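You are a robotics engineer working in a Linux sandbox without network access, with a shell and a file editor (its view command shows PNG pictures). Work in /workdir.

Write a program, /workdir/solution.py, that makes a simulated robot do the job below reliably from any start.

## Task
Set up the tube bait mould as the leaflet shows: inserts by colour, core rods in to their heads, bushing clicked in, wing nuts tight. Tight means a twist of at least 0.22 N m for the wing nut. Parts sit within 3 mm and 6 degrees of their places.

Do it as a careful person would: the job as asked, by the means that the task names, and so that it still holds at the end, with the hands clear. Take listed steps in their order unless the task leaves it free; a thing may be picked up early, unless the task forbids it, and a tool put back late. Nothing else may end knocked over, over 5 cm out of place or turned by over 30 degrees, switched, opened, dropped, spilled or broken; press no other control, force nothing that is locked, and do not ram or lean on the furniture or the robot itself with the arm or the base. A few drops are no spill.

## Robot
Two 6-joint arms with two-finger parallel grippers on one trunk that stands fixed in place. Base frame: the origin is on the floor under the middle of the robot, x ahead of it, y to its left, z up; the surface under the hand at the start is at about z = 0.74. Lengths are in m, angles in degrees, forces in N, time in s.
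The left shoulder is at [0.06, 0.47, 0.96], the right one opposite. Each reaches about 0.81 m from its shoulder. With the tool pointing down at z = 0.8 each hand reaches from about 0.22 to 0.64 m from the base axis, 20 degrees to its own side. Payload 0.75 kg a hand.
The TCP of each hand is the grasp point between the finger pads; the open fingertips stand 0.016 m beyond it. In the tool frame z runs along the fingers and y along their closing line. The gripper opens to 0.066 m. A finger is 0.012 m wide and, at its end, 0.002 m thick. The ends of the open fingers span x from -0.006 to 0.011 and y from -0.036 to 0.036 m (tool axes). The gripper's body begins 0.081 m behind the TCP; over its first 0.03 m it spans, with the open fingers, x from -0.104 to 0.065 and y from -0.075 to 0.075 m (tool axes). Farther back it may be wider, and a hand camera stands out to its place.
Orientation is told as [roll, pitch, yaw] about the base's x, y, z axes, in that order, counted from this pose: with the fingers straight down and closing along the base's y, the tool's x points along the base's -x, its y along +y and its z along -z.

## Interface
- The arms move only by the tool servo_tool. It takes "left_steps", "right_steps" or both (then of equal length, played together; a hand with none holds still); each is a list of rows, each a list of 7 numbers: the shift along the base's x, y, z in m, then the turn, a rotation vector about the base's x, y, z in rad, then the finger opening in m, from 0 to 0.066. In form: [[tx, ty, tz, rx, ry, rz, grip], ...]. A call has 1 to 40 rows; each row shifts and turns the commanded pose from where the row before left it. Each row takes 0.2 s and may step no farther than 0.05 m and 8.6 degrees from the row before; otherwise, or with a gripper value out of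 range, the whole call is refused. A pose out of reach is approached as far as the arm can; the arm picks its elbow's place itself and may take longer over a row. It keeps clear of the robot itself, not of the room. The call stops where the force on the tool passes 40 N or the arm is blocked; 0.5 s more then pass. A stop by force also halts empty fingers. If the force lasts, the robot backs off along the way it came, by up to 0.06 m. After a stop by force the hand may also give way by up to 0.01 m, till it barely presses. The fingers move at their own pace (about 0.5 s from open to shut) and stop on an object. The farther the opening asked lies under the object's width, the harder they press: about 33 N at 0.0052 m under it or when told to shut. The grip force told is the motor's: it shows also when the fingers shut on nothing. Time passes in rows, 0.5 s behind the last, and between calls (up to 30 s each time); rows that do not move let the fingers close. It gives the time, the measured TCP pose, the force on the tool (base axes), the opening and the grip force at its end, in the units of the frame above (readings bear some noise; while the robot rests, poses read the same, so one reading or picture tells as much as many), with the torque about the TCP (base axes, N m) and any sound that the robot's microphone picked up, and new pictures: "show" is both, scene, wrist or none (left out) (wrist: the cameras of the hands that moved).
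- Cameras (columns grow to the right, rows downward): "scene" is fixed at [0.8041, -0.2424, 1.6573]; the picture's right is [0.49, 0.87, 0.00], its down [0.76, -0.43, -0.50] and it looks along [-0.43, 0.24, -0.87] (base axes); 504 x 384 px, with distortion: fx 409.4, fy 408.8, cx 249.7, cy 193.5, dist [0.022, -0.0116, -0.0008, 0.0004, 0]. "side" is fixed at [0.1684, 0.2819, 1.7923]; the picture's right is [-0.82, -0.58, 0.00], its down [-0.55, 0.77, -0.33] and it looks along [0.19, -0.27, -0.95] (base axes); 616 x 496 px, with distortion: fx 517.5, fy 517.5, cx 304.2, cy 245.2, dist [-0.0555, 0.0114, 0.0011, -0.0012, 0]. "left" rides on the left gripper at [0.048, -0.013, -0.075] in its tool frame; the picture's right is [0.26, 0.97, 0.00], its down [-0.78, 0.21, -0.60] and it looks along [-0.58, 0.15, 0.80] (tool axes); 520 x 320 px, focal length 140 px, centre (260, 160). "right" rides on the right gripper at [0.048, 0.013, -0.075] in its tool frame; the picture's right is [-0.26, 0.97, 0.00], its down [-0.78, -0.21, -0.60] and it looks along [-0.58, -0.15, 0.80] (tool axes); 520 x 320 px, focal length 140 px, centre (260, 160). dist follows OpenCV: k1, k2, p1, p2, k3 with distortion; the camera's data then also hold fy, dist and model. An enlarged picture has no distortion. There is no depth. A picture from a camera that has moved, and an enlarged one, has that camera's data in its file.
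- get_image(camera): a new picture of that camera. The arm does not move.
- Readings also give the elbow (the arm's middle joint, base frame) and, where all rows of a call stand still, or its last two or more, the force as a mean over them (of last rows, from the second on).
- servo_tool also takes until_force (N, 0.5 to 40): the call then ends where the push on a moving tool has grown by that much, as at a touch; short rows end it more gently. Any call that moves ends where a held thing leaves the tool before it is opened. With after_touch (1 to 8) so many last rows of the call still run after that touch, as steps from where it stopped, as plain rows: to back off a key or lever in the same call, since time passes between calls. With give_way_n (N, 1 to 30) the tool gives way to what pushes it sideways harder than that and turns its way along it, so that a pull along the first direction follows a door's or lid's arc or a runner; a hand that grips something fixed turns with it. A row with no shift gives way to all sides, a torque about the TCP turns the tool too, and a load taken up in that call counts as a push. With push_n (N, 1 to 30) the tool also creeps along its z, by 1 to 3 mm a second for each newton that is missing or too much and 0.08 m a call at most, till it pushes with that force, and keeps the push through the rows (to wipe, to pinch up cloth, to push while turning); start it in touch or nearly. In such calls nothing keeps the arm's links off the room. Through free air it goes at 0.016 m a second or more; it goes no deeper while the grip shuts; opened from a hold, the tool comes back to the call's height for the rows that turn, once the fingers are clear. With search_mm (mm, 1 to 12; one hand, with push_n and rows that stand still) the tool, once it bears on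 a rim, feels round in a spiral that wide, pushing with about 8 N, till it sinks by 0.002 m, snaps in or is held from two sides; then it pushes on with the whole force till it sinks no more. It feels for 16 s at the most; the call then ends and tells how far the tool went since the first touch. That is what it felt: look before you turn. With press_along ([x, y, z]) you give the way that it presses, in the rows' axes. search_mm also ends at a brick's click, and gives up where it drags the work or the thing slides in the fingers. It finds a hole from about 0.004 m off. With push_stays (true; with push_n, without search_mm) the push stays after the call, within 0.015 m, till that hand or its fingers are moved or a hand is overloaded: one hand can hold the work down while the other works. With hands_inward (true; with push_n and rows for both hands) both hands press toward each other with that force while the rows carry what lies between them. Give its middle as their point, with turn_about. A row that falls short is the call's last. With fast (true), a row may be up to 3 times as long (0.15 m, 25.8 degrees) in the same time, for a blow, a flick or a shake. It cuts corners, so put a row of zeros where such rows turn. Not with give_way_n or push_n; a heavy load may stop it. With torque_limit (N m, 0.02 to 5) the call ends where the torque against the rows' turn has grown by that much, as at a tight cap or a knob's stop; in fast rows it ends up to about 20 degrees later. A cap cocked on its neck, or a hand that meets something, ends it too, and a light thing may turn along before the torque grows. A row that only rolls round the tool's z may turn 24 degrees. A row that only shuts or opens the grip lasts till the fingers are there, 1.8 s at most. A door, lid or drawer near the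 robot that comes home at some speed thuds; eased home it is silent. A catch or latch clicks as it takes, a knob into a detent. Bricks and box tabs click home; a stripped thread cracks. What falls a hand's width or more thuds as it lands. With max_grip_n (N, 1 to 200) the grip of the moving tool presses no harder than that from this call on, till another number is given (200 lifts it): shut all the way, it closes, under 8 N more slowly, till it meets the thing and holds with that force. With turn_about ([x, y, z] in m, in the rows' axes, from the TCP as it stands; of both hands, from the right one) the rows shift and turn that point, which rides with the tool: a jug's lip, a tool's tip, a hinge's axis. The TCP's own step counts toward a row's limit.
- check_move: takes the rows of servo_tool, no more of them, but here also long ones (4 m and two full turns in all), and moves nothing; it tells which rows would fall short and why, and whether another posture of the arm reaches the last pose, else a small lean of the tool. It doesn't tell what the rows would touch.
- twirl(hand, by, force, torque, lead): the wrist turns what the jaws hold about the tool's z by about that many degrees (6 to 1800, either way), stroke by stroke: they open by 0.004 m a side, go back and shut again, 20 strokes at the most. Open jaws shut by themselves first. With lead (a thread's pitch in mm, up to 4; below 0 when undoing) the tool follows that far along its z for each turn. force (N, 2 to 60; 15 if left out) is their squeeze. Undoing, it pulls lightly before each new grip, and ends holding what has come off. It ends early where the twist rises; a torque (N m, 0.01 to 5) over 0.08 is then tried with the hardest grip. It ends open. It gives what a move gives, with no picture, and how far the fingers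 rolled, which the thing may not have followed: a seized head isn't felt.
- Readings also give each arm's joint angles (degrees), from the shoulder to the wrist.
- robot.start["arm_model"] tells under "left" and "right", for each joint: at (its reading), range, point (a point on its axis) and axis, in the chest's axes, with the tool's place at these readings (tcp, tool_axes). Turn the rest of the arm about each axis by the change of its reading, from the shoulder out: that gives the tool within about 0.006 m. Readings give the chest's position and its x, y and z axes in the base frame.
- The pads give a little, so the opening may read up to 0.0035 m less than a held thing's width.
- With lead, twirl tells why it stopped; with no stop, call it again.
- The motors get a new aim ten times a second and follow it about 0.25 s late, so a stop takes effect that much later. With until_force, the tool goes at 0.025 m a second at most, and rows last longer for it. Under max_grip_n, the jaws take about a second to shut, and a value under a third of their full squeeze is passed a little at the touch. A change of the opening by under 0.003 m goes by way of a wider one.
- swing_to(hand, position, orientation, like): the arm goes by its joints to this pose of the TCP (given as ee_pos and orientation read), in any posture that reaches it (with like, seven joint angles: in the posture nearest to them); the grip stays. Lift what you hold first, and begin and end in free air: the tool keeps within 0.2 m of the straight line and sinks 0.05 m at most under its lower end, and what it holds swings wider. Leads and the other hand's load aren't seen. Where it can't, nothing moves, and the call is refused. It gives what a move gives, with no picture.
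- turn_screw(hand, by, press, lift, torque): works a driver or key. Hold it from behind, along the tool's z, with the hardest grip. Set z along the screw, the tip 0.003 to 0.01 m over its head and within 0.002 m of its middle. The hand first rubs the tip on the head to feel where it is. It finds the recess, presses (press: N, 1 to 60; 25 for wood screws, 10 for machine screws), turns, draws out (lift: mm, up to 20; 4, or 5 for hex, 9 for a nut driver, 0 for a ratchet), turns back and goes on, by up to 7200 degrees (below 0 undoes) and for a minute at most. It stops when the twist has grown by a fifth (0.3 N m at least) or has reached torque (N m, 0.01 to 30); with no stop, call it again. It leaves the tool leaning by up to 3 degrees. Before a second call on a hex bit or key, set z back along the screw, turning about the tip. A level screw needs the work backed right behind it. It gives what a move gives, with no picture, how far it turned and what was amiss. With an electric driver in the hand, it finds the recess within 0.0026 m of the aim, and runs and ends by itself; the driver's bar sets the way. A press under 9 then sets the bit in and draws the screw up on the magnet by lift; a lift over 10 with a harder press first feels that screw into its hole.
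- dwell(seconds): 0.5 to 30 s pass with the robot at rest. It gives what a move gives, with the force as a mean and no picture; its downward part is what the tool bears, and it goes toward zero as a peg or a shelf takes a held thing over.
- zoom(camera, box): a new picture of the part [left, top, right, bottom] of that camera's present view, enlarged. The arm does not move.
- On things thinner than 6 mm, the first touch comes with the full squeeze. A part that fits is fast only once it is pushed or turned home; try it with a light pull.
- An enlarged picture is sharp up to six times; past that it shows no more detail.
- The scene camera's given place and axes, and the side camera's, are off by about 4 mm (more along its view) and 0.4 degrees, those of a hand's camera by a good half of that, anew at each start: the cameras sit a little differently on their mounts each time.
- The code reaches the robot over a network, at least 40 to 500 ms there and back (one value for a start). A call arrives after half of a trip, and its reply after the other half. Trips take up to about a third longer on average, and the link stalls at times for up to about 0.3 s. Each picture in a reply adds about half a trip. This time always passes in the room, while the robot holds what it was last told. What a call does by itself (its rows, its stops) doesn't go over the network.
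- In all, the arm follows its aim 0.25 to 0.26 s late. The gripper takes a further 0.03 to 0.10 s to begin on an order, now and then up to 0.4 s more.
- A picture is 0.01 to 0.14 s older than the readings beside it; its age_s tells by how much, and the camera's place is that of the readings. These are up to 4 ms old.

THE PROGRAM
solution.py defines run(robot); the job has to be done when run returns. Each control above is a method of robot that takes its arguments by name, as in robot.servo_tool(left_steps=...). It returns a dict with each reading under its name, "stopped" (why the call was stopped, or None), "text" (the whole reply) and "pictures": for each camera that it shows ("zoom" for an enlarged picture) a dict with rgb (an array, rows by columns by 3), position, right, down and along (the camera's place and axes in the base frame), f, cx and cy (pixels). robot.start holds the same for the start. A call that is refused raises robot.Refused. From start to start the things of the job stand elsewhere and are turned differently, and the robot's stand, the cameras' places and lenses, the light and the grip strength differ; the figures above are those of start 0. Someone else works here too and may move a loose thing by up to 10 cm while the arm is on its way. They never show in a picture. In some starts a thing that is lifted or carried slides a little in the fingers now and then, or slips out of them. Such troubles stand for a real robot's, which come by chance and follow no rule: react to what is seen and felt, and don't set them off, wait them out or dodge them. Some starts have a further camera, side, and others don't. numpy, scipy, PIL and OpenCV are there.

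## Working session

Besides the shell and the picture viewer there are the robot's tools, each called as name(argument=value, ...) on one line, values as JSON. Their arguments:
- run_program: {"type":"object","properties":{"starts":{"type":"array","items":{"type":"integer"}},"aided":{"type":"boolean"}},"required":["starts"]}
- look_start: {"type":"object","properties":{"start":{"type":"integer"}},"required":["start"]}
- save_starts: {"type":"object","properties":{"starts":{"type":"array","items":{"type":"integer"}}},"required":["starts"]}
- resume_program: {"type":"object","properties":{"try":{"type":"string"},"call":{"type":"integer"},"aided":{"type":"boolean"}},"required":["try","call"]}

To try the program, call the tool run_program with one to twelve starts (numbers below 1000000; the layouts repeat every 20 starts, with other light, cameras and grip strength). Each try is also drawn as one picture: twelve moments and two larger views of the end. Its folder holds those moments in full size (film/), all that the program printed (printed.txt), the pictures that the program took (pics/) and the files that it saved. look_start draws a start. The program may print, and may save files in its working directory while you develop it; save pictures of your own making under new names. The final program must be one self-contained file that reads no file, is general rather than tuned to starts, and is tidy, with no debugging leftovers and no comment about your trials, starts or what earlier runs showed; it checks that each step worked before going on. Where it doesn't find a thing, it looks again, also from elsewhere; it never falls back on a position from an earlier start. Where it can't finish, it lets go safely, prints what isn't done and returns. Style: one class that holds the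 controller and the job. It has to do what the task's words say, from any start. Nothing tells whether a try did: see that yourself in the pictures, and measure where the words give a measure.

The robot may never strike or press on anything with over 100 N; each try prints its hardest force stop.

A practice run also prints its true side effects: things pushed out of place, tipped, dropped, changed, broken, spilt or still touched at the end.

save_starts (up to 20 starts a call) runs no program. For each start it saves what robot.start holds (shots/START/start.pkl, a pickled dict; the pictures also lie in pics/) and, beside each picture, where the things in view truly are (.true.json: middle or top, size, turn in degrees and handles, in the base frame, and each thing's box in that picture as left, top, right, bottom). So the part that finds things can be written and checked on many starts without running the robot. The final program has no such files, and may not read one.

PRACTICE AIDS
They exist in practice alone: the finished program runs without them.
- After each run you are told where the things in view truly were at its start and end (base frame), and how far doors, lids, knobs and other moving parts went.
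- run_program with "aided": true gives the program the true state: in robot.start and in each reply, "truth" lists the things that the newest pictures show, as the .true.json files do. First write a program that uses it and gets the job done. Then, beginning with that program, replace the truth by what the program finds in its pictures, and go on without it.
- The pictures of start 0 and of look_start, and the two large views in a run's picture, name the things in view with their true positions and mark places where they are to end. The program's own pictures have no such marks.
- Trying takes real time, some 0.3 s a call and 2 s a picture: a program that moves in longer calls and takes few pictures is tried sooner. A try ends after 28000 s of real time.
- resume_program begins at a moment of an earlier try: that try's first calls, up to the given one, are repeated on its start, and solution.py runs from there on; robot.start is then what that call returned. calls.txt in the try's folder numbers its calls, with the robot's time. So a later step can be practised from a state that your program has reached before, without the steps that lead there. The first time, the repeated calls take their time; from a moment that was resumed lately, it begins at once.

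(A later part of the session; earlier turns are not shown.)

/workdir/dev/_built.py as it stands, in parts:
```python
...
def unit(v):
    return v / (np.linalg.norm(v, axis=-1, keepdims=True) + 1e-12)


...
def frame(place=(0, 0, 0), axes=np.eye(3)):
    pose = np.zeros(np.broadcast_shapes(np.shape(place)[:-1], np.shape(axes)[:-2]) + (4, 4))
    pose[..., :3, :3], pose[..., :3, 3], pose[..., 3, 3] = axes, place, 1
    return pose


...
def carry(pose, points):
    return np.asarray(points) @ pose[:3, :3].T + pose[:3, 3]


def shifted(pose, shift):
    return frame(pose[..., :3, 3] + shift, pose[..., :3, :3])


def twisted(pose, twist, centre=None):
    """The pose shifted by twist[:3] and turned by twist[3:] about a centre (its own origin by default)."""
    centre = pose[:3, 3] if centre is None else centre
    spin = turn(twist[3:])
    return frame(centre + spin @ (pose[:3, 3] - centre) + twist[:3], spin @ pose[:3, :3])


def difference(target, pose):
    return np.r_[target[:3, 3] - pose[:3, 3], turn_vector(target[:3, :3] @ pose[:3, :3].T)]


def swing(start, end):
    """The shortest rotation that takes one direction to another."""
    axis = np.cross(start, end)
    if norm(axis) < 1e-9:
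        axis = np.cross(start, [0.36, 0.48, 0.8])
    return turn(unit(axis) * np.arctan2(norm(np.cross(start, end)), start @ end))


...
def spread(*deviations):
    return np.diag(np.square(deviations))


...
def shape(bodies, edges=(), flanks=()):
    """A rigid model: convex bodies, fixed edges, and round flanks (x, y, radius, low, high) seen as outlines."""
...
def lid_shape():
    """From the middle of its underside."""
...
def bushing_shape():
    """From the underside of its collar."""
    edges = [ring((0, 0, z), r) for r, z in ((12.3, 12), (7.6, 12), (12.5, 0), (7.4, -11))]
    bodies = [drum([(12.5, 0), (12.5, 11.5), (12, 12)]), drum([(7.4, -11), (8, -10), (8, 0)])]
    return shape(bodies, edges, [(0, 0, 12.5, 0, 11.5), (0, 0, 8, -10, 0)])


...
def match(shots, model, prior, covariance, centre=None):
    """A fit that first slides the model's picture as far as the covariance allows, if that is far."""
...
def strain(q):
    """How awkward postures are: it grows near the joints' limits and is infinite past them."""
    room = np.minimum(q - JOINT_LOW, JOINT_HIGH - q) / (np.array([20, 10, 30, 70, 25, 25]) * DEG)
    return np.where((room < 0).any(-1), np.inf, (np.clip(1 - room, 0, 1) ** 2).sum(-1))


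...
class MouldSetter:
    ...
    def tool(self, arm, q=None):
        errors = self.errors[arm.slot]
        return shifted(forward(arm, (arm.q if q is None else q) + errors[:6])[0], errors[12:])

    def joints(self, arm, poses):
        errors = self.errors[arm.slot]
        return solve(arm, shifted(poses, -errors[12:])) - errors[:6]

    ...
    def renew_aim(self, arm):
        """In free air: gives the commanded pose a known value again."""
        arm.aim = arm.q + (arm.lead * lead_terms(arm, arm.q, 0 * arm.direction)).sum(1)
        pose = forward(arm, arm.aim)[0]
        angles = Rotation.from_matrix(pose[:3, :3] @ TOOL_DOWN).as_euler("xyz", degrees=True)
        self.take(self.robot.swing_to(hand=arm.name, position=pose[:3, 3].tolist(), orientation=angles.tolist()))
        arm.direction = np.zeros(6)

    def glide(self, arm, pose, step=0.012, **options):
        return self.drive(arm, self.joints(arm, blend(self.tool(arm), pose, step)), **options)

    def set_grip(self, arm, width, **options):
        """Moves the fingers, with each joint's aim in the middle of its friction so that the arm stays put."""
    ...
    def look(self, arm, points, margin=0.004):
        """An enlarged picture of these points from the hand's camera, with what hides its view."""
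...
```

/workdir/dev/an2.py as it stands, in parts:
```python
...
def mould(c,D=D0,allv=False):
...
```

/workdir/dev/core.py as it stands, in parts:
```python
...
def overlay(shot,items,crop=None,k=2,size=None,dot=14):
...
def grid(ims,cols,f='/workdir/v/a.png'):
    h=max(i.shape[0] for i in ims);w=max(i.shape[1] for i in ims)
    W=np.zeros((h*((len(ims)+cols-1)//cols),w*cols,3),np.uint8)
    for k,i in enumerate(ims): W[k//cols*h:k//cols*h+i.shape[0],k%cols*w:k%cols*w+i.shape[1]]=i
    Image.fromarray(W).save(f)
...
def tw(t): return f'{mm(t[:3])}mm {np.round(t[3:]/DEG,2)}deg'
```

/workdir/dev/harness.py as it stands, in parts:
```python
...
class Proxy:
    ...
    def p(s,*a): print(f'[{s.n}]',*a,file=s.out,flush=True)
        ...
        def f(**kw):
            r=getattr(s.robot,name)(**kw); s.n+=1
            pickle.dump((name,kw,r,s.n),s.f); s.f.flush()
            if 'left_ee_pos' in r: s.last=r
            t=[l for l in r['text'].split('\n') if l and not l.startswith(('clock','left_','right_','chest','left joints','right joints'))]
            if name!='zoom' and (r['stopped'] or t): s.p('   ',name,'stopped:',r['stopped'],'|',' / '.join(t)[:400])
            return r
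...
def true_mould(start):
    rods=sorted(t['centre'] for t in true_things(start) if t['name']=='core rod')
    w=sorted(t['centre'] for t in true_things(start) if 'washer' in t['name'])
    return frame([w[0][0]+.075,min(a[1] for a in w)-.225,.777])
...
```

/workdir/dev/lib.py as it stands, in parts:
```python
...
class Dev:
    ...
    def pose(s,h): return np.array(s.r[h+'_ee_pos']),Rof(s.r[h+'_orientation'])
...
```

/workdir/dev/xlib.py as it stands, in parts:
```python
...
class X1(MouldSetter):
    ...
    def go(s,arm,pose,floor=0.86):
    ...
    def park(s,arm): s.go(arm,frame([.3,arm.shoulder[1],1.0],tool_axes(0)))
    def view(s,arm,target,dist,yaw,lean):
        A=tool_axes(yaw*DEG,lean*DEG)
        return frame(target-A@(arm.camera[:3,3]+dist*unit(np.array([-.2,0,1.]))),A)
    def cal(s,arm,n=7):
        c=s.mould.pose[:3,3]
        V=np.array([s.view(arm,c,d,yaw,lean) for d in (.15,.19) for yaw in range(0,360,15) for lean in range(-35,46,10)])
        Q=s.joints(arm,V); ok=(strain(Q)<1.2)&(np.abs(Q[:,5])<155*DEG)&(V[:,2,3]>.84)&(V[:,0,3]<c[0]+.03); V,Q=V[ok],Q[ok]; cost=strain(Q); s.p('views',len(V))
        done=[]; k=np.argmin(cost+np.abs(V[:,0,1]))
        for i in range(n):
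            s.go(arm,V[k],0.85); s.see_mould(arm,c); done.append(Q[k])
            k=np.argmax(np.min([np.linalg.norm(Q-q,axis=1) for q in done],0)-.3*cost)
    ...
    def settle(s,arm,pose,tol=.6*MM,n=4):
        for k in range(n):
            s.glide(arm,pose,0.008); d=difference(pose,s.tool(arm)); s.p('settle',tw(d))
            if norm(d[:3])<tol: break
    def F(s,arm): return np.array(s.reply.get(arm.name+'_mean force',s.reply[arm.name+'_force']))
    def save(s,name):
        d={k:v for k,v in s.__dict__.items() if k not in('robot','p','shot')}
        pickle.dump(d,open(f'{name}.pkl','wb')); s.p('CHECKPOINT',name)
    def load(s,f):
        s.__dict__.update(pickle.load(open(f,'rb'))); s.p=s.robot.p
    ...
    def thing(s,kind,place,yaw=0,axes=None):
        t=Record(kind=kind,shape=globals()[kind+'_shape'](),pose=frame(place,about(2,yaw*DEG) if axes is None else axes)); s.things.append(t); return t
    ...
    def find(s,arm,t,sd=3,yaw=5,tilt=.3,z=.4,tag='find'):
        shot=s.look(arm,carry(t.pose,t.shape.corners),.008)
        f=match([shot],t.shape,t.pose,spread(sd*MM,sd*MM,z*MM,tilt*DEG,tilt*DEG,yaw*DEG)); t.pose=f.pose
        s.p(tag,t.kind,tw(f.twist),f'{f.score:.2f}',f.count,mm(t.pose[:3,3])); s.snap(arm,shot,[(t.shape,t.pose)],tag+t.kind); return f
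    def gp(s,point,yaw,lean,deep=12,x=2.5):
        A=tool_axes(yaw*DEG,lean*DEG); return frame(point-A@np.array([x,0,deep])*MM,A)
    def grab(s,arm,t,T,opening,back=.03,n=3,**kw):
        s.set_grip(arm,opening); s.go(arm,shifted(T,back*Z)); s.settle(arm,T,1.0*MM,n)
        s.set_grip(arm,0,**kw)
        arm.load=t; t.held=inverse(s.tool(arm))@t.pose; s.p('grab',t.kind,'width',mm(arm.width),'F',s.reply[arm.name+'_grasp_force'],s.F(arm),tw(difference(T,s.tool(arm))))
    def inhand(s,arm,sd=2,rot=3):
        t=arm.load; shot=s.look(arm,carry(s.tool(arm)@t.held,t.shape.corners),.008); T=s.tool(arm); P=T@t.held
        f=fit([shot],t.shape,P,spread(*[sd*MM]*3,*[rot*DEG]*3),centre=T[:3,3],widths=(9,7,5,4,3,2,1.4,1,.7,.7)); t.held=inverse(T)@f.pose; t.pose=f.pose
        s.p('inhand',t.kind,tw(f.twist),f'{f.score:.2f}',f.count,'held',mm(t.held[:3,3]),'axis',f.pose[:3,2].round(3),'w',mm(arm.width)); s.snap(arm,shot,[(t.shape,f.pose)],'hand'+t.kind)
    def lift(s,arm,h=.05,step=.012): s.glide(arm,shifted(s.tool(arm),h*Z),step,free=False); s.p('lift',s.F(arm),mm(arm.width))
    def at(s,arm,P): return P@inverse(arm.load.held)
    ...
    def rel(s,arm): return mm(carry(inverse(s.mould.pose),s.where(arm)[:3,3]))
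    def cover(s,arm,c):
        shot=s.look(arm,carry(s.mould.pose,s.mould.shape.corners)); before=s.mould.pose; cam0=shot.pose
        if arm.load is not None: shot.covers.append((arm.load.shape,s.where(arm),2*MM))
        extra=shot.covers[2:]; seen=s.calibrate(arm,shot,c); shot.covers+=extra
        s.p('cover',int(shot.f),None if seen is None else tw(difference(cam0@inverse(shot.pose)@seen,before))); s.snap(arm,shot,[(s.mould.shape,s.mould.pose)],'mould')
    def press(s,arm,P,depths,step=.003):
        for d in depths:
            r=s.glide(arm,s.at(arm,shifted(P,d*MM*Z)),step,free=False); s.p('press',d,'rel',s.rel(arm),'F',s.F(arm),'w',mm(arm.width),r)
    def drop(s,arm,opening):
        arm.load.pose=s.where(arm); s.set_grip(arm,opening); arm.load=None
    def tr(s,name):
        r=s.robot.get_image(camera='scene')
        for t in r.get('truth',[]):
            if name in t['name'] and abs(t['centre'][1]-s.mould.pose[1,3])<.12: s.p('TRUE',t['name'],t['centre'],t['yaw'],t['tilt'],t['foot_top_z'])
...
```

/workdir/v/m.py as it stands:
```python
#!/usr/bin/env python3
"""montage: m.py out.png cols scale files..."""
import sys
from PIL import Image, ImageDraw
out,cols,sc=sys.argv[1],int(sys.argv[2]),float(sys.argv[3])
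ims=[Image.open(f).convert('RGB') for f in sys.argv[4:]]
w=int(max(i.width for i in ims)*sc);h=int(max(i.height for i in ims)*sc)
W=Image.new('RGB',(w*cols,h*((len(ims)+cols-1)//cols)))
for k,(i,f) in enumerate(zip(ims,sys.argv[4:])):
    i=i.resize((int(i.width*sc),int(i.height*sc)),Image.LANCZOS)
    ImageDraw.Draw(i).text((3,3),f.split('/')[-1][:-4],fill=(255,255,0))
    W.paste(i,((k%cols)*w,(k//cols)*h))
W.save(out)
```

View /workdir/v/a.png

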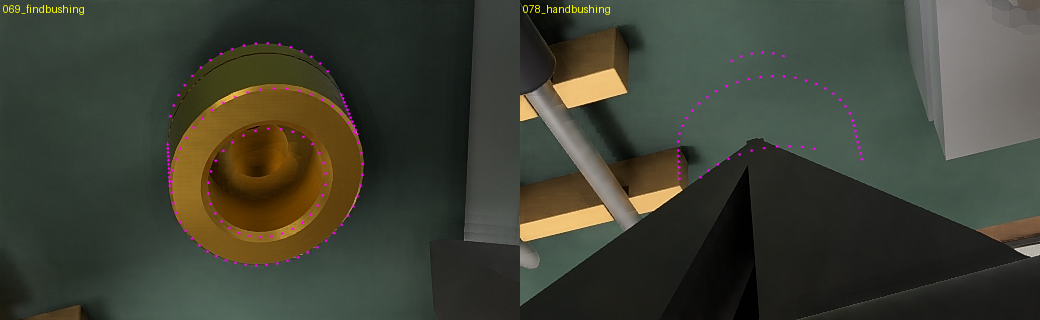

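```bash
cd /workdir/dev; cat refine.py mv.py; cat > t11.py <<'E'
from harness import *
P,S=pickle.load(open('/workdir/runs/021_start1/bush.pkl','rb'))
for s in S: s.image=cv2.GaussianBlur(s.rgb.astype(np.float32),(0,0),.7)+30
m=bushing_shape(); f=match(S[::-1],m,P,spread(2*MM,2*MM,.4*MM,.3*DEG,.3*DEG,DEG)); print(tw(f.twist),f.score)
grid([overlay(s,[(m,f.pose)],crop=420,dot=10) for s in S],3)
E
python t11.py
```

```text
from mv import *
from scipy.spatial import cKDTree
def refine(build,p0,groups,sd=.5,widths=(5,4,3,2,1.5,1.2,1,1)):
    p=np.array(p0,float); n=len(p); poses=[report('  before',build(p),P,S) for P,S in groups]
    for width in widths:
        model=build(p); alt=[build(p+.04*e) for e in np.eye(n)]
        H=np.diag(np.full(n,1/sd**2)); g=-(p-p0)/sd**2
        for gi,(P0,S) in enumerate(groups):
            P=poses[gi]=fit(S,model,P0,spread(*[3*MM]*2,.3*MM,.2*DEG,.2*DEG,3*DEG),start=poses[gi],widths=(width,width)).pose
            A=[];b=[]
            for si,s in enumerate(S):
                Ps=fit([s],model,P,spread(*[.3*MM]*3,*[.15*DEG]*3),widths=(width,width)).pose
                e=visible_edges(s,model,Ps); eye=carry(inverse(Ps),s.pose[:3,3])
                if len(e)<10: continue
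                pts,uv,nr=project_edges(s,e,Ps); off,wt=edge_candidates(s,uv,nr,int(2.5*width+2)); sh=wt*np.exp(-.5*(off/width)**2); w=sh.sum(1)/(sh.sum(1)+.15)/(1+width**2)/3
                r=(sh*off).sum(1)/(sh.sum(1)+1e-9); Jp=[]
                for m in alt:
                    e2=seen_edges(m,eye); d,k=cKDTree(np.c_[e2[:,:3],e2[:,3:]*2e-3]).query(np.c_[e[:,:3],e[:,3:]*2e-3]); dv=e2[k,:3]-e[:,:3]; dv-=e[:,3:]*(dv*e[:,3:]).sum(1)[:,None]; dv[np.linalg.norm(dv,axis=1)>1.5e-4]=0
                    Jp.append(((pixels(s,carry(Ps,e[:,:3]+dv))-uv)*nr).sum(1)/.04)
                Jt=np.array([((pixels(s,carry(twisted(Ps,1e-5*t),e[:,:3]))-uv)*nr).sum(1)/1e-5 for t in np.eye(6)]).T
                Jp=np.array(Jp).T; K=np.linalg.inv(Jt.T@(Jt*w[:,None])+np.linalg.inv(spread(*[.35*MM]*3,*[.2*DEG]*3)))
                t0=difference(Ps,P); r=r+Jt@t0
                C=Jp.T@(Jt*w[:,None]); H+=Jp.T@(Jp*w[:,None])-C@K@C.T; g+=Jp.T@(w*r)-C@K@(Jt.T@(w*r))
        p=p+np.linalg.solve(H,g)
    print(p.round(2).tolist())
    model=build(p); ims=[]
    for P,S in groups:
        P=report('  after',model,P,S); ims+=[overlay(s,[(model,P)],crop=390,k=3,dot=22) for s in S]
    return ims
def insert(p):
    L,w,t,ri,gr,gz,Lb,wb,zb,Ls,ws=p
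    bodies=[block((-L+.3,L-.3),(-w+.3,w-.3),(-7,-2))]+[block((-L+.1,L-.1),(ri*s,(w-.1)*s),(-6,t-.05)) for s in (-1,1)]
    groove=[(gr*np.cos(a),gz-gr*np.sin(a)) for a in np.linspace(0,np.pi,7)]
    edges=[]
    for s in (-1,1):
        edges+=[chain([(-L,ri*s,t),(L,ri*s,t),(L,w*s,t),(-L,w*s,t),(-L,ri*s,t)],1.2),chain([(L*s,gr,6)]+[(L*s,*c) for c in groove]+[(L*s,-gr,6)],1.2)]
        edges+=[line((-12,wb*s,zb),(12,wb*s,zb),1.2),line((Lb*s,-9,zb),(Lb*s,9,zb),1.2)]+[line((Ls*k,ws*s,-6.5),(Ls*k,ws*s,7),1.2) for k in(-1,1)]
    return shape(bodies,edges)
def pin(p):
    a,b,c,r=p
    return shape([drum([(a-.1,-15),(r-.05,-b),(r-.05,b),(a-.1,15)])],[ring((0,0,z),q,1.2) for q,z in ((a,-15),(c,-b),(c,b),(a,15))],[(0,0,r,-13,13)])
def washer(p):
    a,b,c,d,e=p
    return shape([drum([(a-.1,-b),(a-.1,b)])],[ring((0,0,z),a) for z in(-b,b)]+[ring((0,0,z*2.5),c) for z in (-1,1)]+[ring((0,0,z*e),d) for z in(-1,1)][:0])
def nut(p):
    t,r,r2,h1,h2,hole,*w=p; wing=list(zip(w[::2],w[1::2]))
    bodies=[drum([(r,0),(r,h1),(r2,h2)])]+[np.array([(x*s,y,z) for x,z in wing for y in (-t,t)],float) for s in (-1,1)]
    edges=[ring((0,0,z),q,1.2) for q,z in ((r,0),(r,h1),(r2,h2),(hole,h2))]+[chain([(x*s,y,z) for x,z in wing]) for s in(-1,1) for y in(-t,t)]
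    return shape(bodies,edges,[(0,0,r,0,h1)])
def lid(p):
    a,b,top,rs,rp,rt,sx,k1,k2,k3,z1,z2,z3,bot=p
    edges=[block_edges((-a,a),(-b,b),(bot,top),3),ring((sx,0,top),rs)]+[ring((*at,top),rp) for at in PIN_HOLES]+[ring((*at,top),rt) for at in STUDS]
    edges+=[ring((0,0,z),r,2.5) for r,z in ((k1,z1),(k2,z2),(k3,z3))]
    return shape([block((-a,a),(-b,b),(bot,top)),drum([(7,top),(7,z3)]),drum([(k3,z3),(k2,z2),(k1,z1)])],edges,[(0,0,k2,24,38)])
def rod(p):
    a,b,c,d,e,f,g,h=p
    return shape([drum([(a,-18),(b,c),(b,d)]),drum([(e,0),(e,63),(1.5,69)])],[ring((0,0,z),r) for r,z in ((a,-18),(b,c),(b,d),(f,g))],[(0,0,h,-17,-1),(0,0,e,1,63)])
if __name__=='__main__':
    D=views(); G=lambda k:[(shifted(P,-.001*Z*(k!='nut')),S) for kind,P,S in D if kind==k]; out={}
    for k,p in (('insert',[12.8,9.8,7.8,4.7,3.9,2,12.8,9.8,-7,12.8,9.8]),('pin',[4.4,13.5,5.9,6]),('washer',[11.9,2.2,5.3,4.5,1.5]),('nut',[2.1,8.2,7.1,9.5,11,4.5,8,3,13.3,4,20.5,11,21,14,19.7,19.7,17.5,21.7,14,21.7,7,12]),
          ('lid',[50,100,12,8.2,6.3,4.7,34,11,14,14,42,39,23,0]),('rod',[6.5,7.5,-17,-.5,3.5,2.2,67.5,7.5])):
        print(k); out[k]=refine(globals()[k],p,G(k))
    grid(out['insert'][4:6]+out['pin'][:2]+out['nut'][:4]+out['lid'][:4],4); grid(out['rod'][:4]+out['washer'][:4],4,'/workdir/v/b.png')
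from xlib import *
def views():
    D=[]
    for st in (41,61):
        for kind,P,S in pickle.load(open(f'/workdir/runs/015_start{st}/views.pkl','rb')):
            for s in S: s.image=cv2.GaussianBlur(s.rgb.astype(np.float32),(0,0),.7)+30
            D.append((kind,P,S))
    return D
W=(14,10,7,5,4,3,2,1.4,1,.7,.7)
def report(kind,model,P,S):
    f=fit(S,model,P,spread(*[3*MM]*3,.3*DEG,.3*DEG,3*DEG),widths=W); b=[]
    for s in S:
        g=fit([s],model,f.pose,spread(*[4*MM]*3,*[2*DEG]*3)); b.append(g.twist[:3]@unit(carry(f.pose,model.middle)-s.pose[:3,3]))
    print(kind,len(S),tw(f.twist),round(f.score,2),'ray bias',mm(b)); return f.pose
if __name__=='__main__':
    ims={}
    for kind,P,S in views():
        model=globals()[kind+'_shape'](); P=report(kind,model,P,S)
        ims.setdefault(kind,[]).extend(overlay(s,[(model,P)],crop=390,k=3,dot=22) for s in S)
    grid(ims['insert'][:2]+ims['insert'][4:6]+ims['insert'][8:10]+ims['insert'][13:15]+ims['pin'][:2]+ims['washer'][:2],4)Traceback (most recent call last):
  File "/workdir/dev/t11.py", line 2, in <module>
    P,S=pickle.load(open('/workdir/runs/021_start1/bush.pkl','rb'))
    ^^^
ValueError: too many values to unpack (expected 2)
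```

View /workdir/v/a.png

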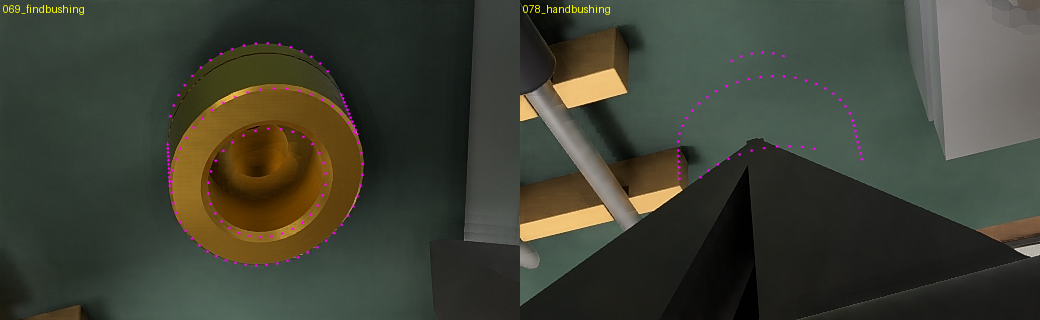

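```bash
cd /workdir/dev; cat > exp.py <<'E'
from xlib import *
def run(robot):
    J=X1.__new__(X1); J.robot=Proxy(robot,96); J.load('/workdir/runs/021_start1/bushrel.pkl'); p=J.p; a=J.R
    J.set_grip(a,.05); b=J.thing('bushing',[.4278,-.132,.762]); S=[]
    for yaw,lean in ((110,20),(-30,25),(45,0),(40,28),(0,25)):
        V=J.view(a,b.pose[:3,3],.11,yaw,lean)
        if not np.isfinite(strain(J.joints(a,V))): continue
        J.go(a,V,.87); s=J.look(a,carry(b.pose,b.shape.corners),.006); s.image=None; S.append(s)
    pickle.dump((b.pose,S),open('views.pkl','wb')); J.find(a,b)
    J.grab(a,b,J.gp(carry(b.pose,[0,0,.007]),0,20,11,2),.04); J.inhand(a); J.lift(a,.02); J.inhand(a); J.lift(a,.06); J.inhand(a)
    if a.width<.02: return
    P=J.mould.pose@frame([.034,0,.0125+.011]); J.go(a,J.at(a,shifted(P,.02*Z)),.87); J.inhand(a,1,1); J.settle(a,J.at(a,shifted(P,.003*Z)),.8*MM); J.save('bush')
    J.press(a,P,[-2,-4,-6,-8,-11,-14]); J.inhand(a,1,1); J.tr('bush')
    J.drop(a,.032); J.lift(a,.04); J.find(a,b,1,1,2,2); J.tr('bush'); J.set_grip(a,.018); J.save('bushrel')
    top=carry(J.mould.pose,[.034,0,.0245]); T=J.gp(top,0,20,16,6); J.settle(a,shifted(T,.015*Z),1*MM)
    for d in (8,4,0,-4,-8,-12,-16,-20,-25):
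        r=J.glide(a,shifted(T,d*MM*Z),.004,free=False); p('push',d,tw(difference(J.tool(a),T)),J.F(a),r)
    J.glide(a,shifted(T,.04*Z),free=False); J.tr('bush'); J.find(a,b,1,1,2,3)
E
```

```text
(no output)
```

resume_program(try="021_start1", call=96, aided=true)

```text
start 1: the program ran to its end; ended at 275 s after 28 calls; force stops 3, the hardest at 44 N; side effects: none; picture: runs/022_start1/film.png
truly, at the start (base frame, m): guide pin middle [0.537, -0.005, 0.766], turned -32.0 degrees; guide pin middle [0.312, 0.342, 0.766], turned -63.0 degrees; red skirt insert middle [0.379, -0.276, 0.759], turned -136.0 degrees; core rod middle [0.476, -0.19, 0.765], turned -90.0 degrees; gold skirt insert middle [0.394, -0.371, 0.759], turned -54.0 degrees; core rod middle [0.476, -0.228, 0.765], turned -90.0 degrees; green skirt insert middle [0.276, -0.179, 0.759], turned -46.0 degrees; core rod middle [0.476, -0.266, 0.765], turned -90.0 degrees; blue skirt insert middle [0.31, -0.307, 0.759], turned 110.0 degrees; core rod middle [0.476, -0.304, 0.765], turned -90.0 degrees; purple skirt insert middle [0.354, -0.225, 0.759], turned 144.0 degrees; core rod middle [0.476, -0.342, 0.765], turned -90.0 degrees; tube mould lid middle [0.485, 0.29, 0.784], turned -90.0 degrees; clamp washer middle [0.36, 0.225, 0.761], turned -90.0 degrees; clamp washer middle [0.36, 0.275, 0.761], turned -90.0 degrees; sprue bushing middle [0.425, -0.132, 0.762], turned -101.0 degrees
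truly, at the end (base frame, m): guide pin middle [0.537, -0.005, 0.766], turned -32.0 degrees; guide pin middle [0.312, 0.342, 0.766], turned -63.0 degrees; red skirt insert middle [0.379, -0.276, 0.759], turned -136.0 degrees; core rod middle [0.476, -0.19, 0.765], turned -90.0 degrees; gold skirt insert middle [0.394, -0.371, 0.759], turned -54.0 degrees; core rod middle [0.476, -0.228, 0.765], turned -90.0 degrees; green skirt insert middle [0.276, -0.179, 0.759], turned -46.0 degrees; core rod middle [0.476, -0.266, 0.765], turned -90.0 degrees; blue skirt insert middle [0.31, -0.307, 0.759], turned 110.0 degrees; core rod middle [0.476, -0.304, 0.765], turned -90.0 degrees; purple skirt insert middle [0.354, -0.225, 0.759], turned 144.0 degrees; core rod middle [0.476, -0.342, 0.765], turned -90.0 degrees; tube mould lid middle [0.436, 0.001, 0.798], turned -90.0 degrees; clamp washer middle [0.36, 0.225, 0.761], turned -90.0 degrees; clamp washer middle [0.36, 0.275, 0.761], turned -90.0 degrees; sprue bushing middle [0.467, 0.001, 0.796], turned -100.0 degrees
```

```bash
cd /workdir; d=$(ls -d runs/* | tail -1); echo $d; tail -46 $d/log.txt | cut -c1-200; cd dev; sed -i "s#021_start1/bush.pkl#$(basename $d)/views.pkl#" t11.py; python t11.py
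```

```text
runs/022_start1
[98] go right [ -0.9  -1.8 -24.5]mm [-0.07 -0.39 -0.18]deg None
[101] go right [ 5.3 -0.6 -4.2]mm [-0.76 -0.33 -2.12]deg None
[104] go right [ 0.9  1.9 -0.8]mm [-0.13 -0.58  0.62]deg None
[107] go right [ 5.2  2.7 -0.3]mm [-0.26 -0.77 -0.28]deg None
[110] go right [ 1.6 -2.5  0.7]mm [-0.16  0.54 -1.14]deg None
[112] find bushing [-1.9 12.5  0. ]mm [-0.02 -0.   -0.  ]deg 0.11 126 [ 425.9 -119.5  762. ]
[115] go right [-0.2  2.   2.7]mm [0.09 0.48 0.12]deg None
[116]     servo_tool stopped: stopped in row 6 (right hand): the force on the tool passed its limit at 44 N (the readings are from after the stop); the commanded pose is now the measured one | stops s
[116] settle [ -2.    1.5 -24.2]mm [ 0.31  1.3  -1.18]deg
[117]     servo_tool stopped: stopped in row 5 (right hand): the force on the tool passed its limit at 42 N (the readings are from after the stop); the commanded pose is now the measured one | stops s
[117] settle [ -1.8   2.  -23.9]mm [ 0.24  1.   -0.91]deg
[118]     servo_tool stopped: stopped in row 5 (right hand): the force on the tool passed its limit at 41 N (the readings are from after the stop); the commanded pose is now the measured one | stops s
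[118] settle [ -2.1   1.9 -23.9]mm [ 0.14  1.09 -0.84]deg
[119]     servo_tool stopped: None | stops so far: 3, the hardest at 44 N
[119] grab bushing width 0.0 F 25.8 [-1.38 -1.72  2.28] [ -3.3   1.9 -24.4]mm [-0.17  1.36 -0.65]deg
[120] inhand bushing [ 0.5 -0.1  0.3]mm [-0.52 -0.85 -0.03]deg 0.07 119 held [15.6  1.2 39.2] axis [-0.014  0.009  1.   ] w 0.0
[121]     servo_tool stopped: None | stops so far: 3, the hardest at 44 N
[121] lift [ 0.7  0.9 -5. ] 0.0
[122] inhand bushing [-0.2  1.1  0.6]mm [2.61 0.1  0.02]deg 0.15 120 held [15.6  4.3 38.5] axis [-0.014 -0.048  0.999] w 0.0
[123]     servo_tool stopped: None | stops so far: 3, the hardest at 44 N
[123] lift [ 0.5  0.3 -5.1] 0.0
[124] inhand bushing [ 0.1 -0.7  0.1]mm [-0.59 -0.13 -0.  ]deg 0.12 119 held [15.3  3.1 38.4] axis [-0.024 -0.042  0.999] w 0.0
[-4.7  8.3  0.1]mm [-0.02 -0.03  0.  ]deg 0.06423378406789285
```

View /workdir/v/a.png

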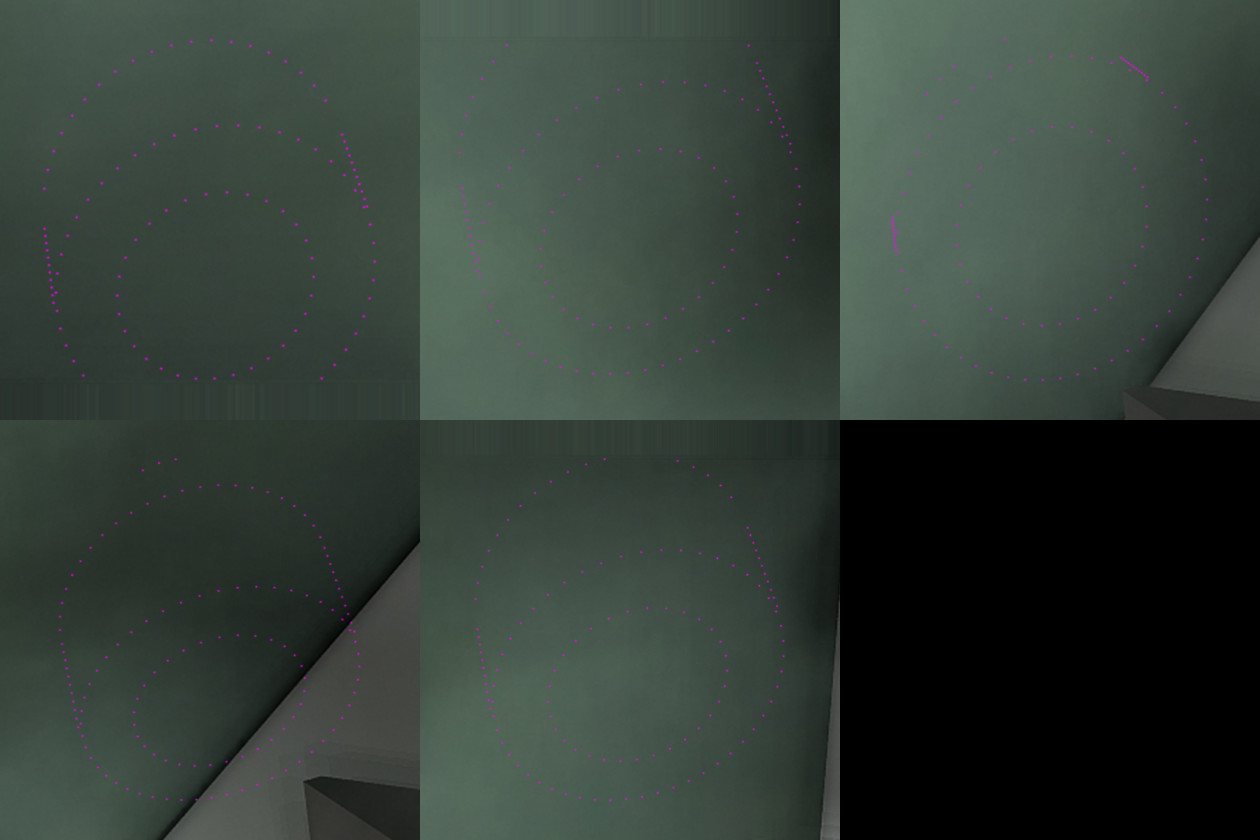

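```bash
cd /workdir/dev; cat > exp.py <<'E'
from xlib import *
def run(robot):
    J=X1.__new__(X1); J.robot=Proxy(robot,96); J.load('/workdir/runs/021_start1/bushrel.pkl'); p=J.p; a=J.R
    J.lift(a,.03); J.renew_aim(a)
    b=J.thing('bushing',carry(J.mould.pose,[.034,0,.018])); S=[]; J.tr('bush')
    for yaw,lean in ((110,20),(-30,25),(45,0),(40,28),(0,25)):
        V=J.view(a,b.pose[:3,3],.125,yaw,lean)
        if not np.isfinite(strain(J.joints(a,V))): continue
        J.go(a,V,.87); J.cover(a,b.pose[:3,3]); s=J.look(a,carry(b.pose,b.shape.corners),.006); s.image=None; S.append(s)
    pickle.dump((b.pose,S),open('views.pkl','wb')); f=J.find(a,b,1,1,2,3)
    if f.score<.35: return
    J.set_grip(a,.018)
    top=carry(b.pose,[0,0,.012]); T=J.gp(top,0,20,16,4); J.go(a,shifted(T,.02*Z),.85); J.settle(a,shifted(T,.008*Z),1*MM)
    for d in (3,0,-3,-6,-9,-12,-16,-20,-25,-30):
        r=J.glide(a,shifted(T,d*MM*Z),.004,free=False); p('push',d,tw(difference(J.tool(a),T)),J.F(a),r)
        if r or 'click' in J.reply['text']: break
    J.glide(a,shifted(T,.04*Z),free=False); J.tr('bush'); J.find(a,b,1,1,2,3)
E
```

```text
(no output)
```

resume_program(try="021_start1", call=96, aided=true)

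```text
start 1: the program ran to its end; ended at 256 s after 28 calls; force stops 1, the hardest at 40 N; side effects: none; picture: runs/023_start1/film.png
truly, at the start (base frame, m): guide pin middle [0.537, -0.005, 0.766], turned -32.0 degrees; guide pin middle [0.312, 0.342, 0.766], turned -63.0 degrees; red skirt insert middle [0.379, -0.276, 0.759], turned -136.0 degrees; core rod middle [0.476, -0.19, 0.765], turned -90.0 degrees; gold skirt insert middle [0.394, -0.371, 0.759], turned -54.0 degrees; core rod middle [0.476, -0.228, 0.765], turned -90.0 degrees; green skirt insert middle [0.276, -0.179, 0.759], turned -46.0 degrees; core rod middle [0.476, -0.266, 0.765], turned -90.0 degrees; blue skirt insert middle [0.31, -0.307, 0.759], turned 110.0 degrees; core rod middle [0.476, -0.304, 0.765], turned -90.0 degrees; purple skirt insert middle [0.354, -0.225, 0.759], turned 144.0 degrees; core rod middle [0.476, -0.342, 0.765], turned -90.0 degrees; tube mould lid middle [0.485, 0.29, 0.784], turned -90.0 degrees; clamp washer middle [0.36, 0.225, 0.761], turned -90.0 degrees; clamp washer middle [0.36, 0.275, 0.761], turned -90.0 degrees; sprue bushing middle [0.425, -0.132, 0.762], turned -101.0 degrees
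truly, at the end (base frame, m): guide pin middle [0.537, -0.005, 0.766], turned -32.0 degrees; guide pin middle [0.312, 0.342, 0.766], turned -63.0 degrees; red skirt insert middle [0.379, -0.276, 0.759], turned -136.0 degrees; core rod middle [0.476, -0.19, 0.765], turned -90.0 degrees; gold skirt insert middle [0.394, -0.371, 0.759], turned -54.0 degrees; core rod middle [0.476, -0.228, 0.765], turned -90.0 degrees; green skirt insert middle [0.276, -0.179, 0.759], turned -46.0 degrees; core rod middle [0.476, -0.266, 0.765], turned -90.0 degrees; blue skirt insert middle [0.31, -0.307, 0.759], turned 110.0 degrees; core rod middle [0.476, -0.304, 0.765], turned -90.0 degrees; purple skirt insert middle [0.354, -0.225, 0.759], turned 144.0 degrees; core rod middle [0.476, -0.342, 0.765], turned -90.0 degrees; tube mould lid middle [0.437, 0.002, 0.798], turned -90.0 degrees; clamp washer middle [0.36, 0.225, 0.761], turned -90.0 degrees; clamp washer middle [0.36, 0.275, 0.761], turned -90.0 degrees; sprue bushing middle [0.467, 0.002, 0.796], turned -100.0 degrees
```

```bash
cd /workdir; d=$(ls -d runs/* | tail -1); echo $d; tail -46 $d/log.txt | cut -c1-200; cd dev; sed -i "s#022_start1/#$(basename $d)/#; s/2\*MM,2\*MM,.4\*MM,.3\*DEG,.3\*DEG/2*MM,2*MM,3*MM,2*DEG,2*DEG/" t11.py; python t11.py
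```

```text
runs/023_start1
[97] lift [ 1.2  1.5 -5.3] 17.6
[99]     get_image stopped: None | taken
[99] TRUE sprue bushing [0.467, 0.001, 0.796] -100.0 31 [0.778, 0.814]
[100] go right [ 0.6 -0.8 -8.1]mm [-0.27  0.37  0.  ]deg None
[101] cover 159 [-0.6  1.1 -0.6]mm [-0.06 -0.03  0.24]deg
[104] go right [-0.2  0.  -1.8]mm [-0.23  0.37  0.21]deg None
[105] cover 140 [-0.4  0.7 -0. ]mm [-0.12  0.04  0.19]deg
[107] find bushing [-1.6 -0.  -5.3]mm [-0.06 -1.21 -0.  ]deg 0.38 124 [471.8  -1.  790.1]
[109] go right [ 0.6  0.3 -0.1]mm [-0.12  0.39 -0.1 ]deg None
[110] settle [ 1.  -1.1 -1.3]mm [-0.07 -0.21 -0.  ]deg
[111] settle [ 1.3 -1.6 -1.4]mm [-0.27 -0.02 -0.17]deg
[112] settle [ 0.9 -1.5 -1.4]mm [-0.21  0.28 -0.14]deg
[113] settle [ 1.  -1.6 -1.2]mm [-0.01  0.19 -0.07]deg
[114] push 3 [-0.7  1.7  9.1]mm [ 0.22 -0.47  0.14]deg [-7.3 -5.2 12.9] None
[115] push 0 [-0.5  2.   9.1]mm [ 0.22 -0.47  0.14]deg [-2.6  0.3 16.6] None
[116] push -3 [-0.4  2.3  8.9]mm [ 0.24 -0.67  0.14]deg [-3.1  0.6 19.2] None
[117] push -6 [-0.4  2.4  8.8]mm [ 0.55 -0.95  0.45]deg [-4.7 -1.9 21.5] None
[118] push -9 [0.2 3.  8.8]mm [ 0.54 -0.85  0.34]deg [-17.8 -18.8  20.4] None
[119] push -12 [0.2 2.7 8.7]mm [ 0.56 -1.15  0.45]deg [-15.7 -16.2  24.9] None
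[120] push -16 [0.4 3.1 8.7]mm [ 0.58 -1.34  0.55]deg [-18.5 -21.3  26.7] None
[121]     servo_tool stopped: stopped in row 9 (right hand): the force on the tool passed its limit at 40 N (the readings are from after the stop); the commanded pose is now the measured one | stops s
[121] push -20 [-0.1  3.8  8.8]mm [ 0.39 -1.36  0.38]deg [0.6 0.5 4.9] stopped in row 9 (right hand): the force on the tool passed its limit at 40 N (the readings are from after the stop); the command
[122]     servo_tool stopped: None | stops so far: 1, the hardest at 40 N
[123]     get_image stopped: None | taken
[123] TRUE sprue bushing [0.467, 0.002, 0.796] -100.0 31 [0.779, 0.814]
[124] find bushing [-0.5  1.2  0.5]mm [-0.58 -0.6  -0.  ]deg 0.38 124 [471.3   0.1 790.6]
[-5.9  0.  -0.6]mm [-0.22 -0.16  0.  ]deg 0.3774122188397617
```

View /workdir/v/a.png

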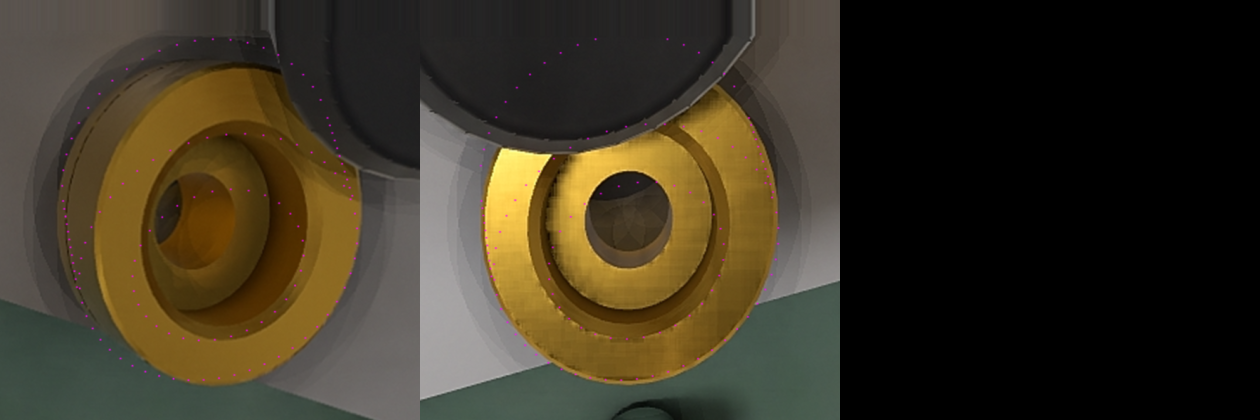

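```bash
cd /workdir/dev; cat > exp.py <<'E'
from xlib import *
def run(robot):
    J=X1.__new__(X1); J.robot=Proxy(robot,96); J.load('/workdir/runs/021_start1/bushrel.pkl'); p=J.p; a=J.R
    J.lift(a,.03); J.renew_aim(a); J.set_grip(a,.04)
    b=J.thing('bushing',carry(J.mould.pose,[.034,0,.018])); S=[]; J.tr('bush')
    for yaw,lean in ((110,20),(70,25),(45,10),(80,0),(0,20)):
        V=J.view(a,b.pose[:3,3],.125,yaw,lean)
        if not np.isfinite(strain(J.joints(a,V))): continue
        J.go(a,V,.87); s=J.look(a,carry(b.pose,b.shape.corners),.01); s.covers.append((J.mould.shape,J.mould.pose,0)); S.append(s)
    F=[match(S,b.shape,twisted(b.pose,np.r_[0,0,0,25*DEG*np.cos(k),25*DEG*np.sin(k),0]),spread(*[3*MM]*3,10*DEG,10*DEG,DEG)) for k in np.arange(8)*np.pi/4]
    f=max(F,key=lambda f:f.score); b.pose=f.pose; p('fit',len(S),[round(f.score,2) for f in F],mm(b.pose[:3,3]),b.pose[:3,2])
    if f.score<.45: return
    c=carry(b.pose,[0,0,.007]); y=unit(np.cross(b.pose[:3,2],Z)); y*=np.sign(y[1]); z=-Z*np.cos(20*DEG)+np.cross(y,Z)*np.sin(20*DEG)
    if z@b.pose[:3,2]<-.9: p('aligned')
    A=np.c_[np.cross(y,z),y,z]; T=frame(c-A@[.002,0,.011],A); p(A,J.joints(a,T)/DEG)
    J.grab(a,b,T,.04); J.inhand(a); J.glide(a,shifted(J.tool(a),b.pose[:3,2]*.015),.004,free=False); J.lift(a,.03); J.inhand(a,2,8); J.tr('bush')
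    if a.width<.02: return
    P=frame(carry(J.mould.pose,[.034,0,.0125+.011]),swing(b.pose[:3,2],Z)@b.pose[:3,:3]); p(J.joints(a,J.at(a,P))/DEG); J.save('held')
    J.go(a,J.at(a,shifted(P,.02*Z)),.85); J.inhand(a,1,1); J.settle(a,J.at(a,shifted(P,.003*Z)),.8*MM); J.save('bush')
    for d in (-2,-5,-8,-11,-14,-17,-20,-24):
        J.press(a,P,[d]); J.inhand(a,1,2)
        if b.pose[2,2]<.99 or J.rel(a)[2]<13: break
    J.tr('bush')
E
```

```text
(no output)
```

resume_program(try="021_start1", call=96, aided=true)

```text
start 1: the program crashed; ended at 246 s after 20 calls; force stops 0; side effects: tm bush is still touched; picture: runs/024_start1/film.png
truly, at the start (base frame, m): guide pin middle [0.537, -0.005, 0.766], turned -32.0 degrees; guide pin middle [0.312, 0.342, 0.766], turned -63.0 degrees; red skirt insert middle [0.379, -0.276, 0.759], turned -136.0 degrees; core rod middle [0.476, -0.19, 0.765], turned -90.0 degrees; gold skirt insert middle [0.394, -0.371, 0.759], turned -54.0 degrees; core rod middle [0.476, -0.228, 0.765], turned -90.0 degrees; green skirt insert middle [0.276, -0.179, 0.759], turned -46.0 degrees; core rod middle [0.476, -0.266, 0.765], turned -90.0 degrees; blue skirt insert middle [0.31, -0.307, 0.759], turned 110.0 degrees; core rod middle [0.476, -0.304, 0.765], turned -90.0 degrees; purple skirt insert middle [0.354, -0.225, 0.759], turned 144.0 degrees; core rod middle [0.476, -0.342, 0.765], turned -90.0 degrees; tube mould lid middle [0.485, 0.29, 0.784], turned -90.0 degrees; clamp washer middle [0.36, 0.225, 0.761], turned -90.0 degrees; clamp washer middle [0.36, 0.275, 0.761], turned -90.0 degrees; sprue bushing middle [0.425, -0.132, 0.762], turned -101.0 degrees
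truly, at the end (base frame, m): guide pin middle [0.537, -0.005, 0.766], turned -32.0 degrees; guide pin middle [0.312, 0.342, 0.766], turned -63.0 degrees; red skirt insert middle [0.379, -0.276, 0.759], turned -136.0 degrees; core rod middle [0.476, -0.19, 0.765], turned -90.0 degrees; gold skirt insert middle [0.394, -0.371, 0.759], turned -54.0 degrees; core rod middle [0.476, -0.228, 0.765], turned -90.0 degrees; green skirt insert middle [0.276, -0.179, 0.759], turned -46.0 degrees; core rod middle [0.476, -0.266, 0.765], turned -90.0 degrees; blue skirt insert middle [0.31, -0.307, 0.759], turned 110.0 degrees; core rod middle [0.476, -0.304, 0.765], turned -90.0 degrees; purple skirt insert middle [0.354, -0.225, 0.759], turned 144.0 degrees; core rod middle [0.476, -0.342, 0.765], turned -90.0 degrees; tube mould lid middle [0.435, 0.0, 0.798], turned -90.0 degrees; clamp washer middle [0.36, 0.225, 0.761], turned -90.0 degrees; clamp washer middle [0.36, 0.275, 0.761], turned -90.0 degrees; sprue bushing middle [0.461, -0.005, 0.836], turned -99.0 degrees
Traceback (most recent call last):
  File "/workdir/dev/exp.py", line 19, in run
    J.go(a,J.at(a,shifted(P,.02*Z)),.85); J.inhand(a,1,1); J.settle(a,J.at(a,shifted(P,.003*Z)),.8*MM); J.save('bush')
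    ~~~~^^^^^^^^^^^^^^^^^^^^^^^^^^^^^^^^
  File "/workdir/dev/xlib.py", line 8, in go
    q=s.joints(arm,pose); assert np.isfinite(strain(q)),(q/DEG)
                                 ~~~~~~~~~~~^^^^^^^^^^^
AssertionError: [ 44.932   73.0323  11.4273  11.0996 112.491   37.3506]
```

```bash
cd /workdir; d=$(ls -d runs/* | tail -1); echo $d; tail -56 $d/log.txt | cut -c1-200; python v/m.py v/a.png 3 .8 $d/*hand*.png
```

```text
runs/024_start1
[97] lift [ 1.   1.3 -5.2] 17.6
[100]     get_image stopped: None | taken
[100] TRUE sprue bushing [0.467, 0.001, 0.796] -100.0 31 [0.778, 0.814]
[101] go right [ 0.3 -0.9 -7. ]mm [-0.09  0.46 -0.24]deg None
[104] go right [-0.3 -0.6 -1.6]mm [-0.21 -0.03 -0.07]deg None
[105] fit 2 [0.45, 0.38, 0.33, 0.35, 0.38, 0.4, 0.63, 0.43] [470.6   1.  795.2] [-0.534  -0.0564  0.8436]
[105] aligned
[105] [[-0.9345 -0.105   0.3401]
 [-0.0987  0.9945  0.0359]
 [-0.342   0.     -0.9397]] [ 53.6031  56.0997  49.1693 -16.3293  63.4909  49.8876]
[108] go right [ 0.8 -1.  -1.8]mm [-0.21 -0.09  0.03]deg None
[109] settle [ 1.1 -0.7 -0.2]mm [-0.23 -0.11 -0.19]deg
[110] settle [0.2 0.5 0.2]mm [ 0.24 -0.03  0.07]deg
[111] grab bushing width 23.4 F 33.6 [5.3 6.  0.9] [ 0.6 -0.2  0.3]mm [0.12 0.05 0.04]deg
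[112] inhand bushing [ 0.6 -0.7  0.1]mm [ 0.02 -0.41  0.12]deg 0.39 99 held [-0.8 -1.  17.9] axis [-0.539 -0.058  0.84 ] w 23.4
[114] lift [ 1.7  0.3 -4.6] 23.4
[115] inhand bushing [ 0.2 -0.2 -0.8]mm [ 1.95 -5.55  1.05]deg 0.71 89 held [-2.4 -0.6 18.6] axis [-0.615 -0.091  0.783] w 23.4
[116]     get_image stopped: None | taken
[116] TRUE sprue bushing [0.461, -0.005, 0.836] -99.0 32 [0.818, 0.853]
[116] [ 44.932   74.7037  11.4273  10.9838 110.8488  37.0186]
[116] CHECKPOINT held
```

View /workdir/v/a.png

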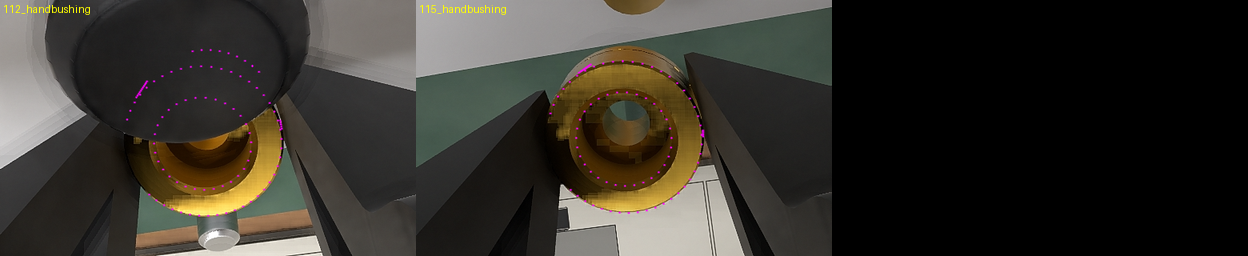

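```bash
cd /workdir/dev; cat > exp.py <<'E'
from xlib import *
def run(robot):
    J=X1.__new__(X1); J.robot=Proxy(robot,42); J.load('/workdir/runs/016_start1/lidon.pkl'); p=J.p; a=J.L; M=J.mould.pose; J.mould.shape=lid_shape()
    J.park(a); a=J.R; J.cal(a,5); off=J.mould.pose[:3,3]-true_mould(1)[:3,3]
    b=J.thing('bushing',off+[.425,-.132,.762]); S=[]
    for yaw,lean,d in ((40,-25,.12),(110,25,.11),(-30,30,.11),(45,0,.11),(120,-20,.12),(0,25,.12)):
        V=J.view(a,b.pose[:3,3],d,yaw,lean)
        if not np.isfinite(strain(J.joints(a,V))): continue
        J.go(a,V,.87); s=J.look(a,carry(b.pose,b.shape.corners),.006); s.image=None; S.append(s)
    pickle.dump((b.pose,S),open('views.pkl','wb')); 
    if J.find(a,b).score<.4: return
    for k in range(2):
        J.grab(a,b,J.gp(carry(b.pose,[0,0,.006]),0,20,11,2),.04); J.lift(a,.02); 
        if a.width>.02: J.lift(a,.05)
        if a.width>.02: break
        J.renew_aim(a); J.set_grip(a,.04); J.find(a,b)
    J.inhand(a)
    P=J.mould.pose@frame([.034,0,.0125+.011]); J.go(a,J.at(a,shifted(P,.02*Z)),.87); J.inhand(a,1,1); J.settle(a,J.at(a,shifted(P,.003*Z)),.8*MM); J.save('bush')
    if a.width<.02: return
    for d in (-2,-5,-8,-11,-14,-17,-20,-24):
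        J.press(a,P,[d]); J.inhand(a,1,2)
        if b.pose[2,2]<.99 or J.rel(a)[2]<13: break
    J.tr('bush'); J.drop(a,.032); J.lift(a,.04); J.find(a,b,1,1,2,2); J.tr('bush'); J.save('bushrel')
E
```

```text
(no output)
```

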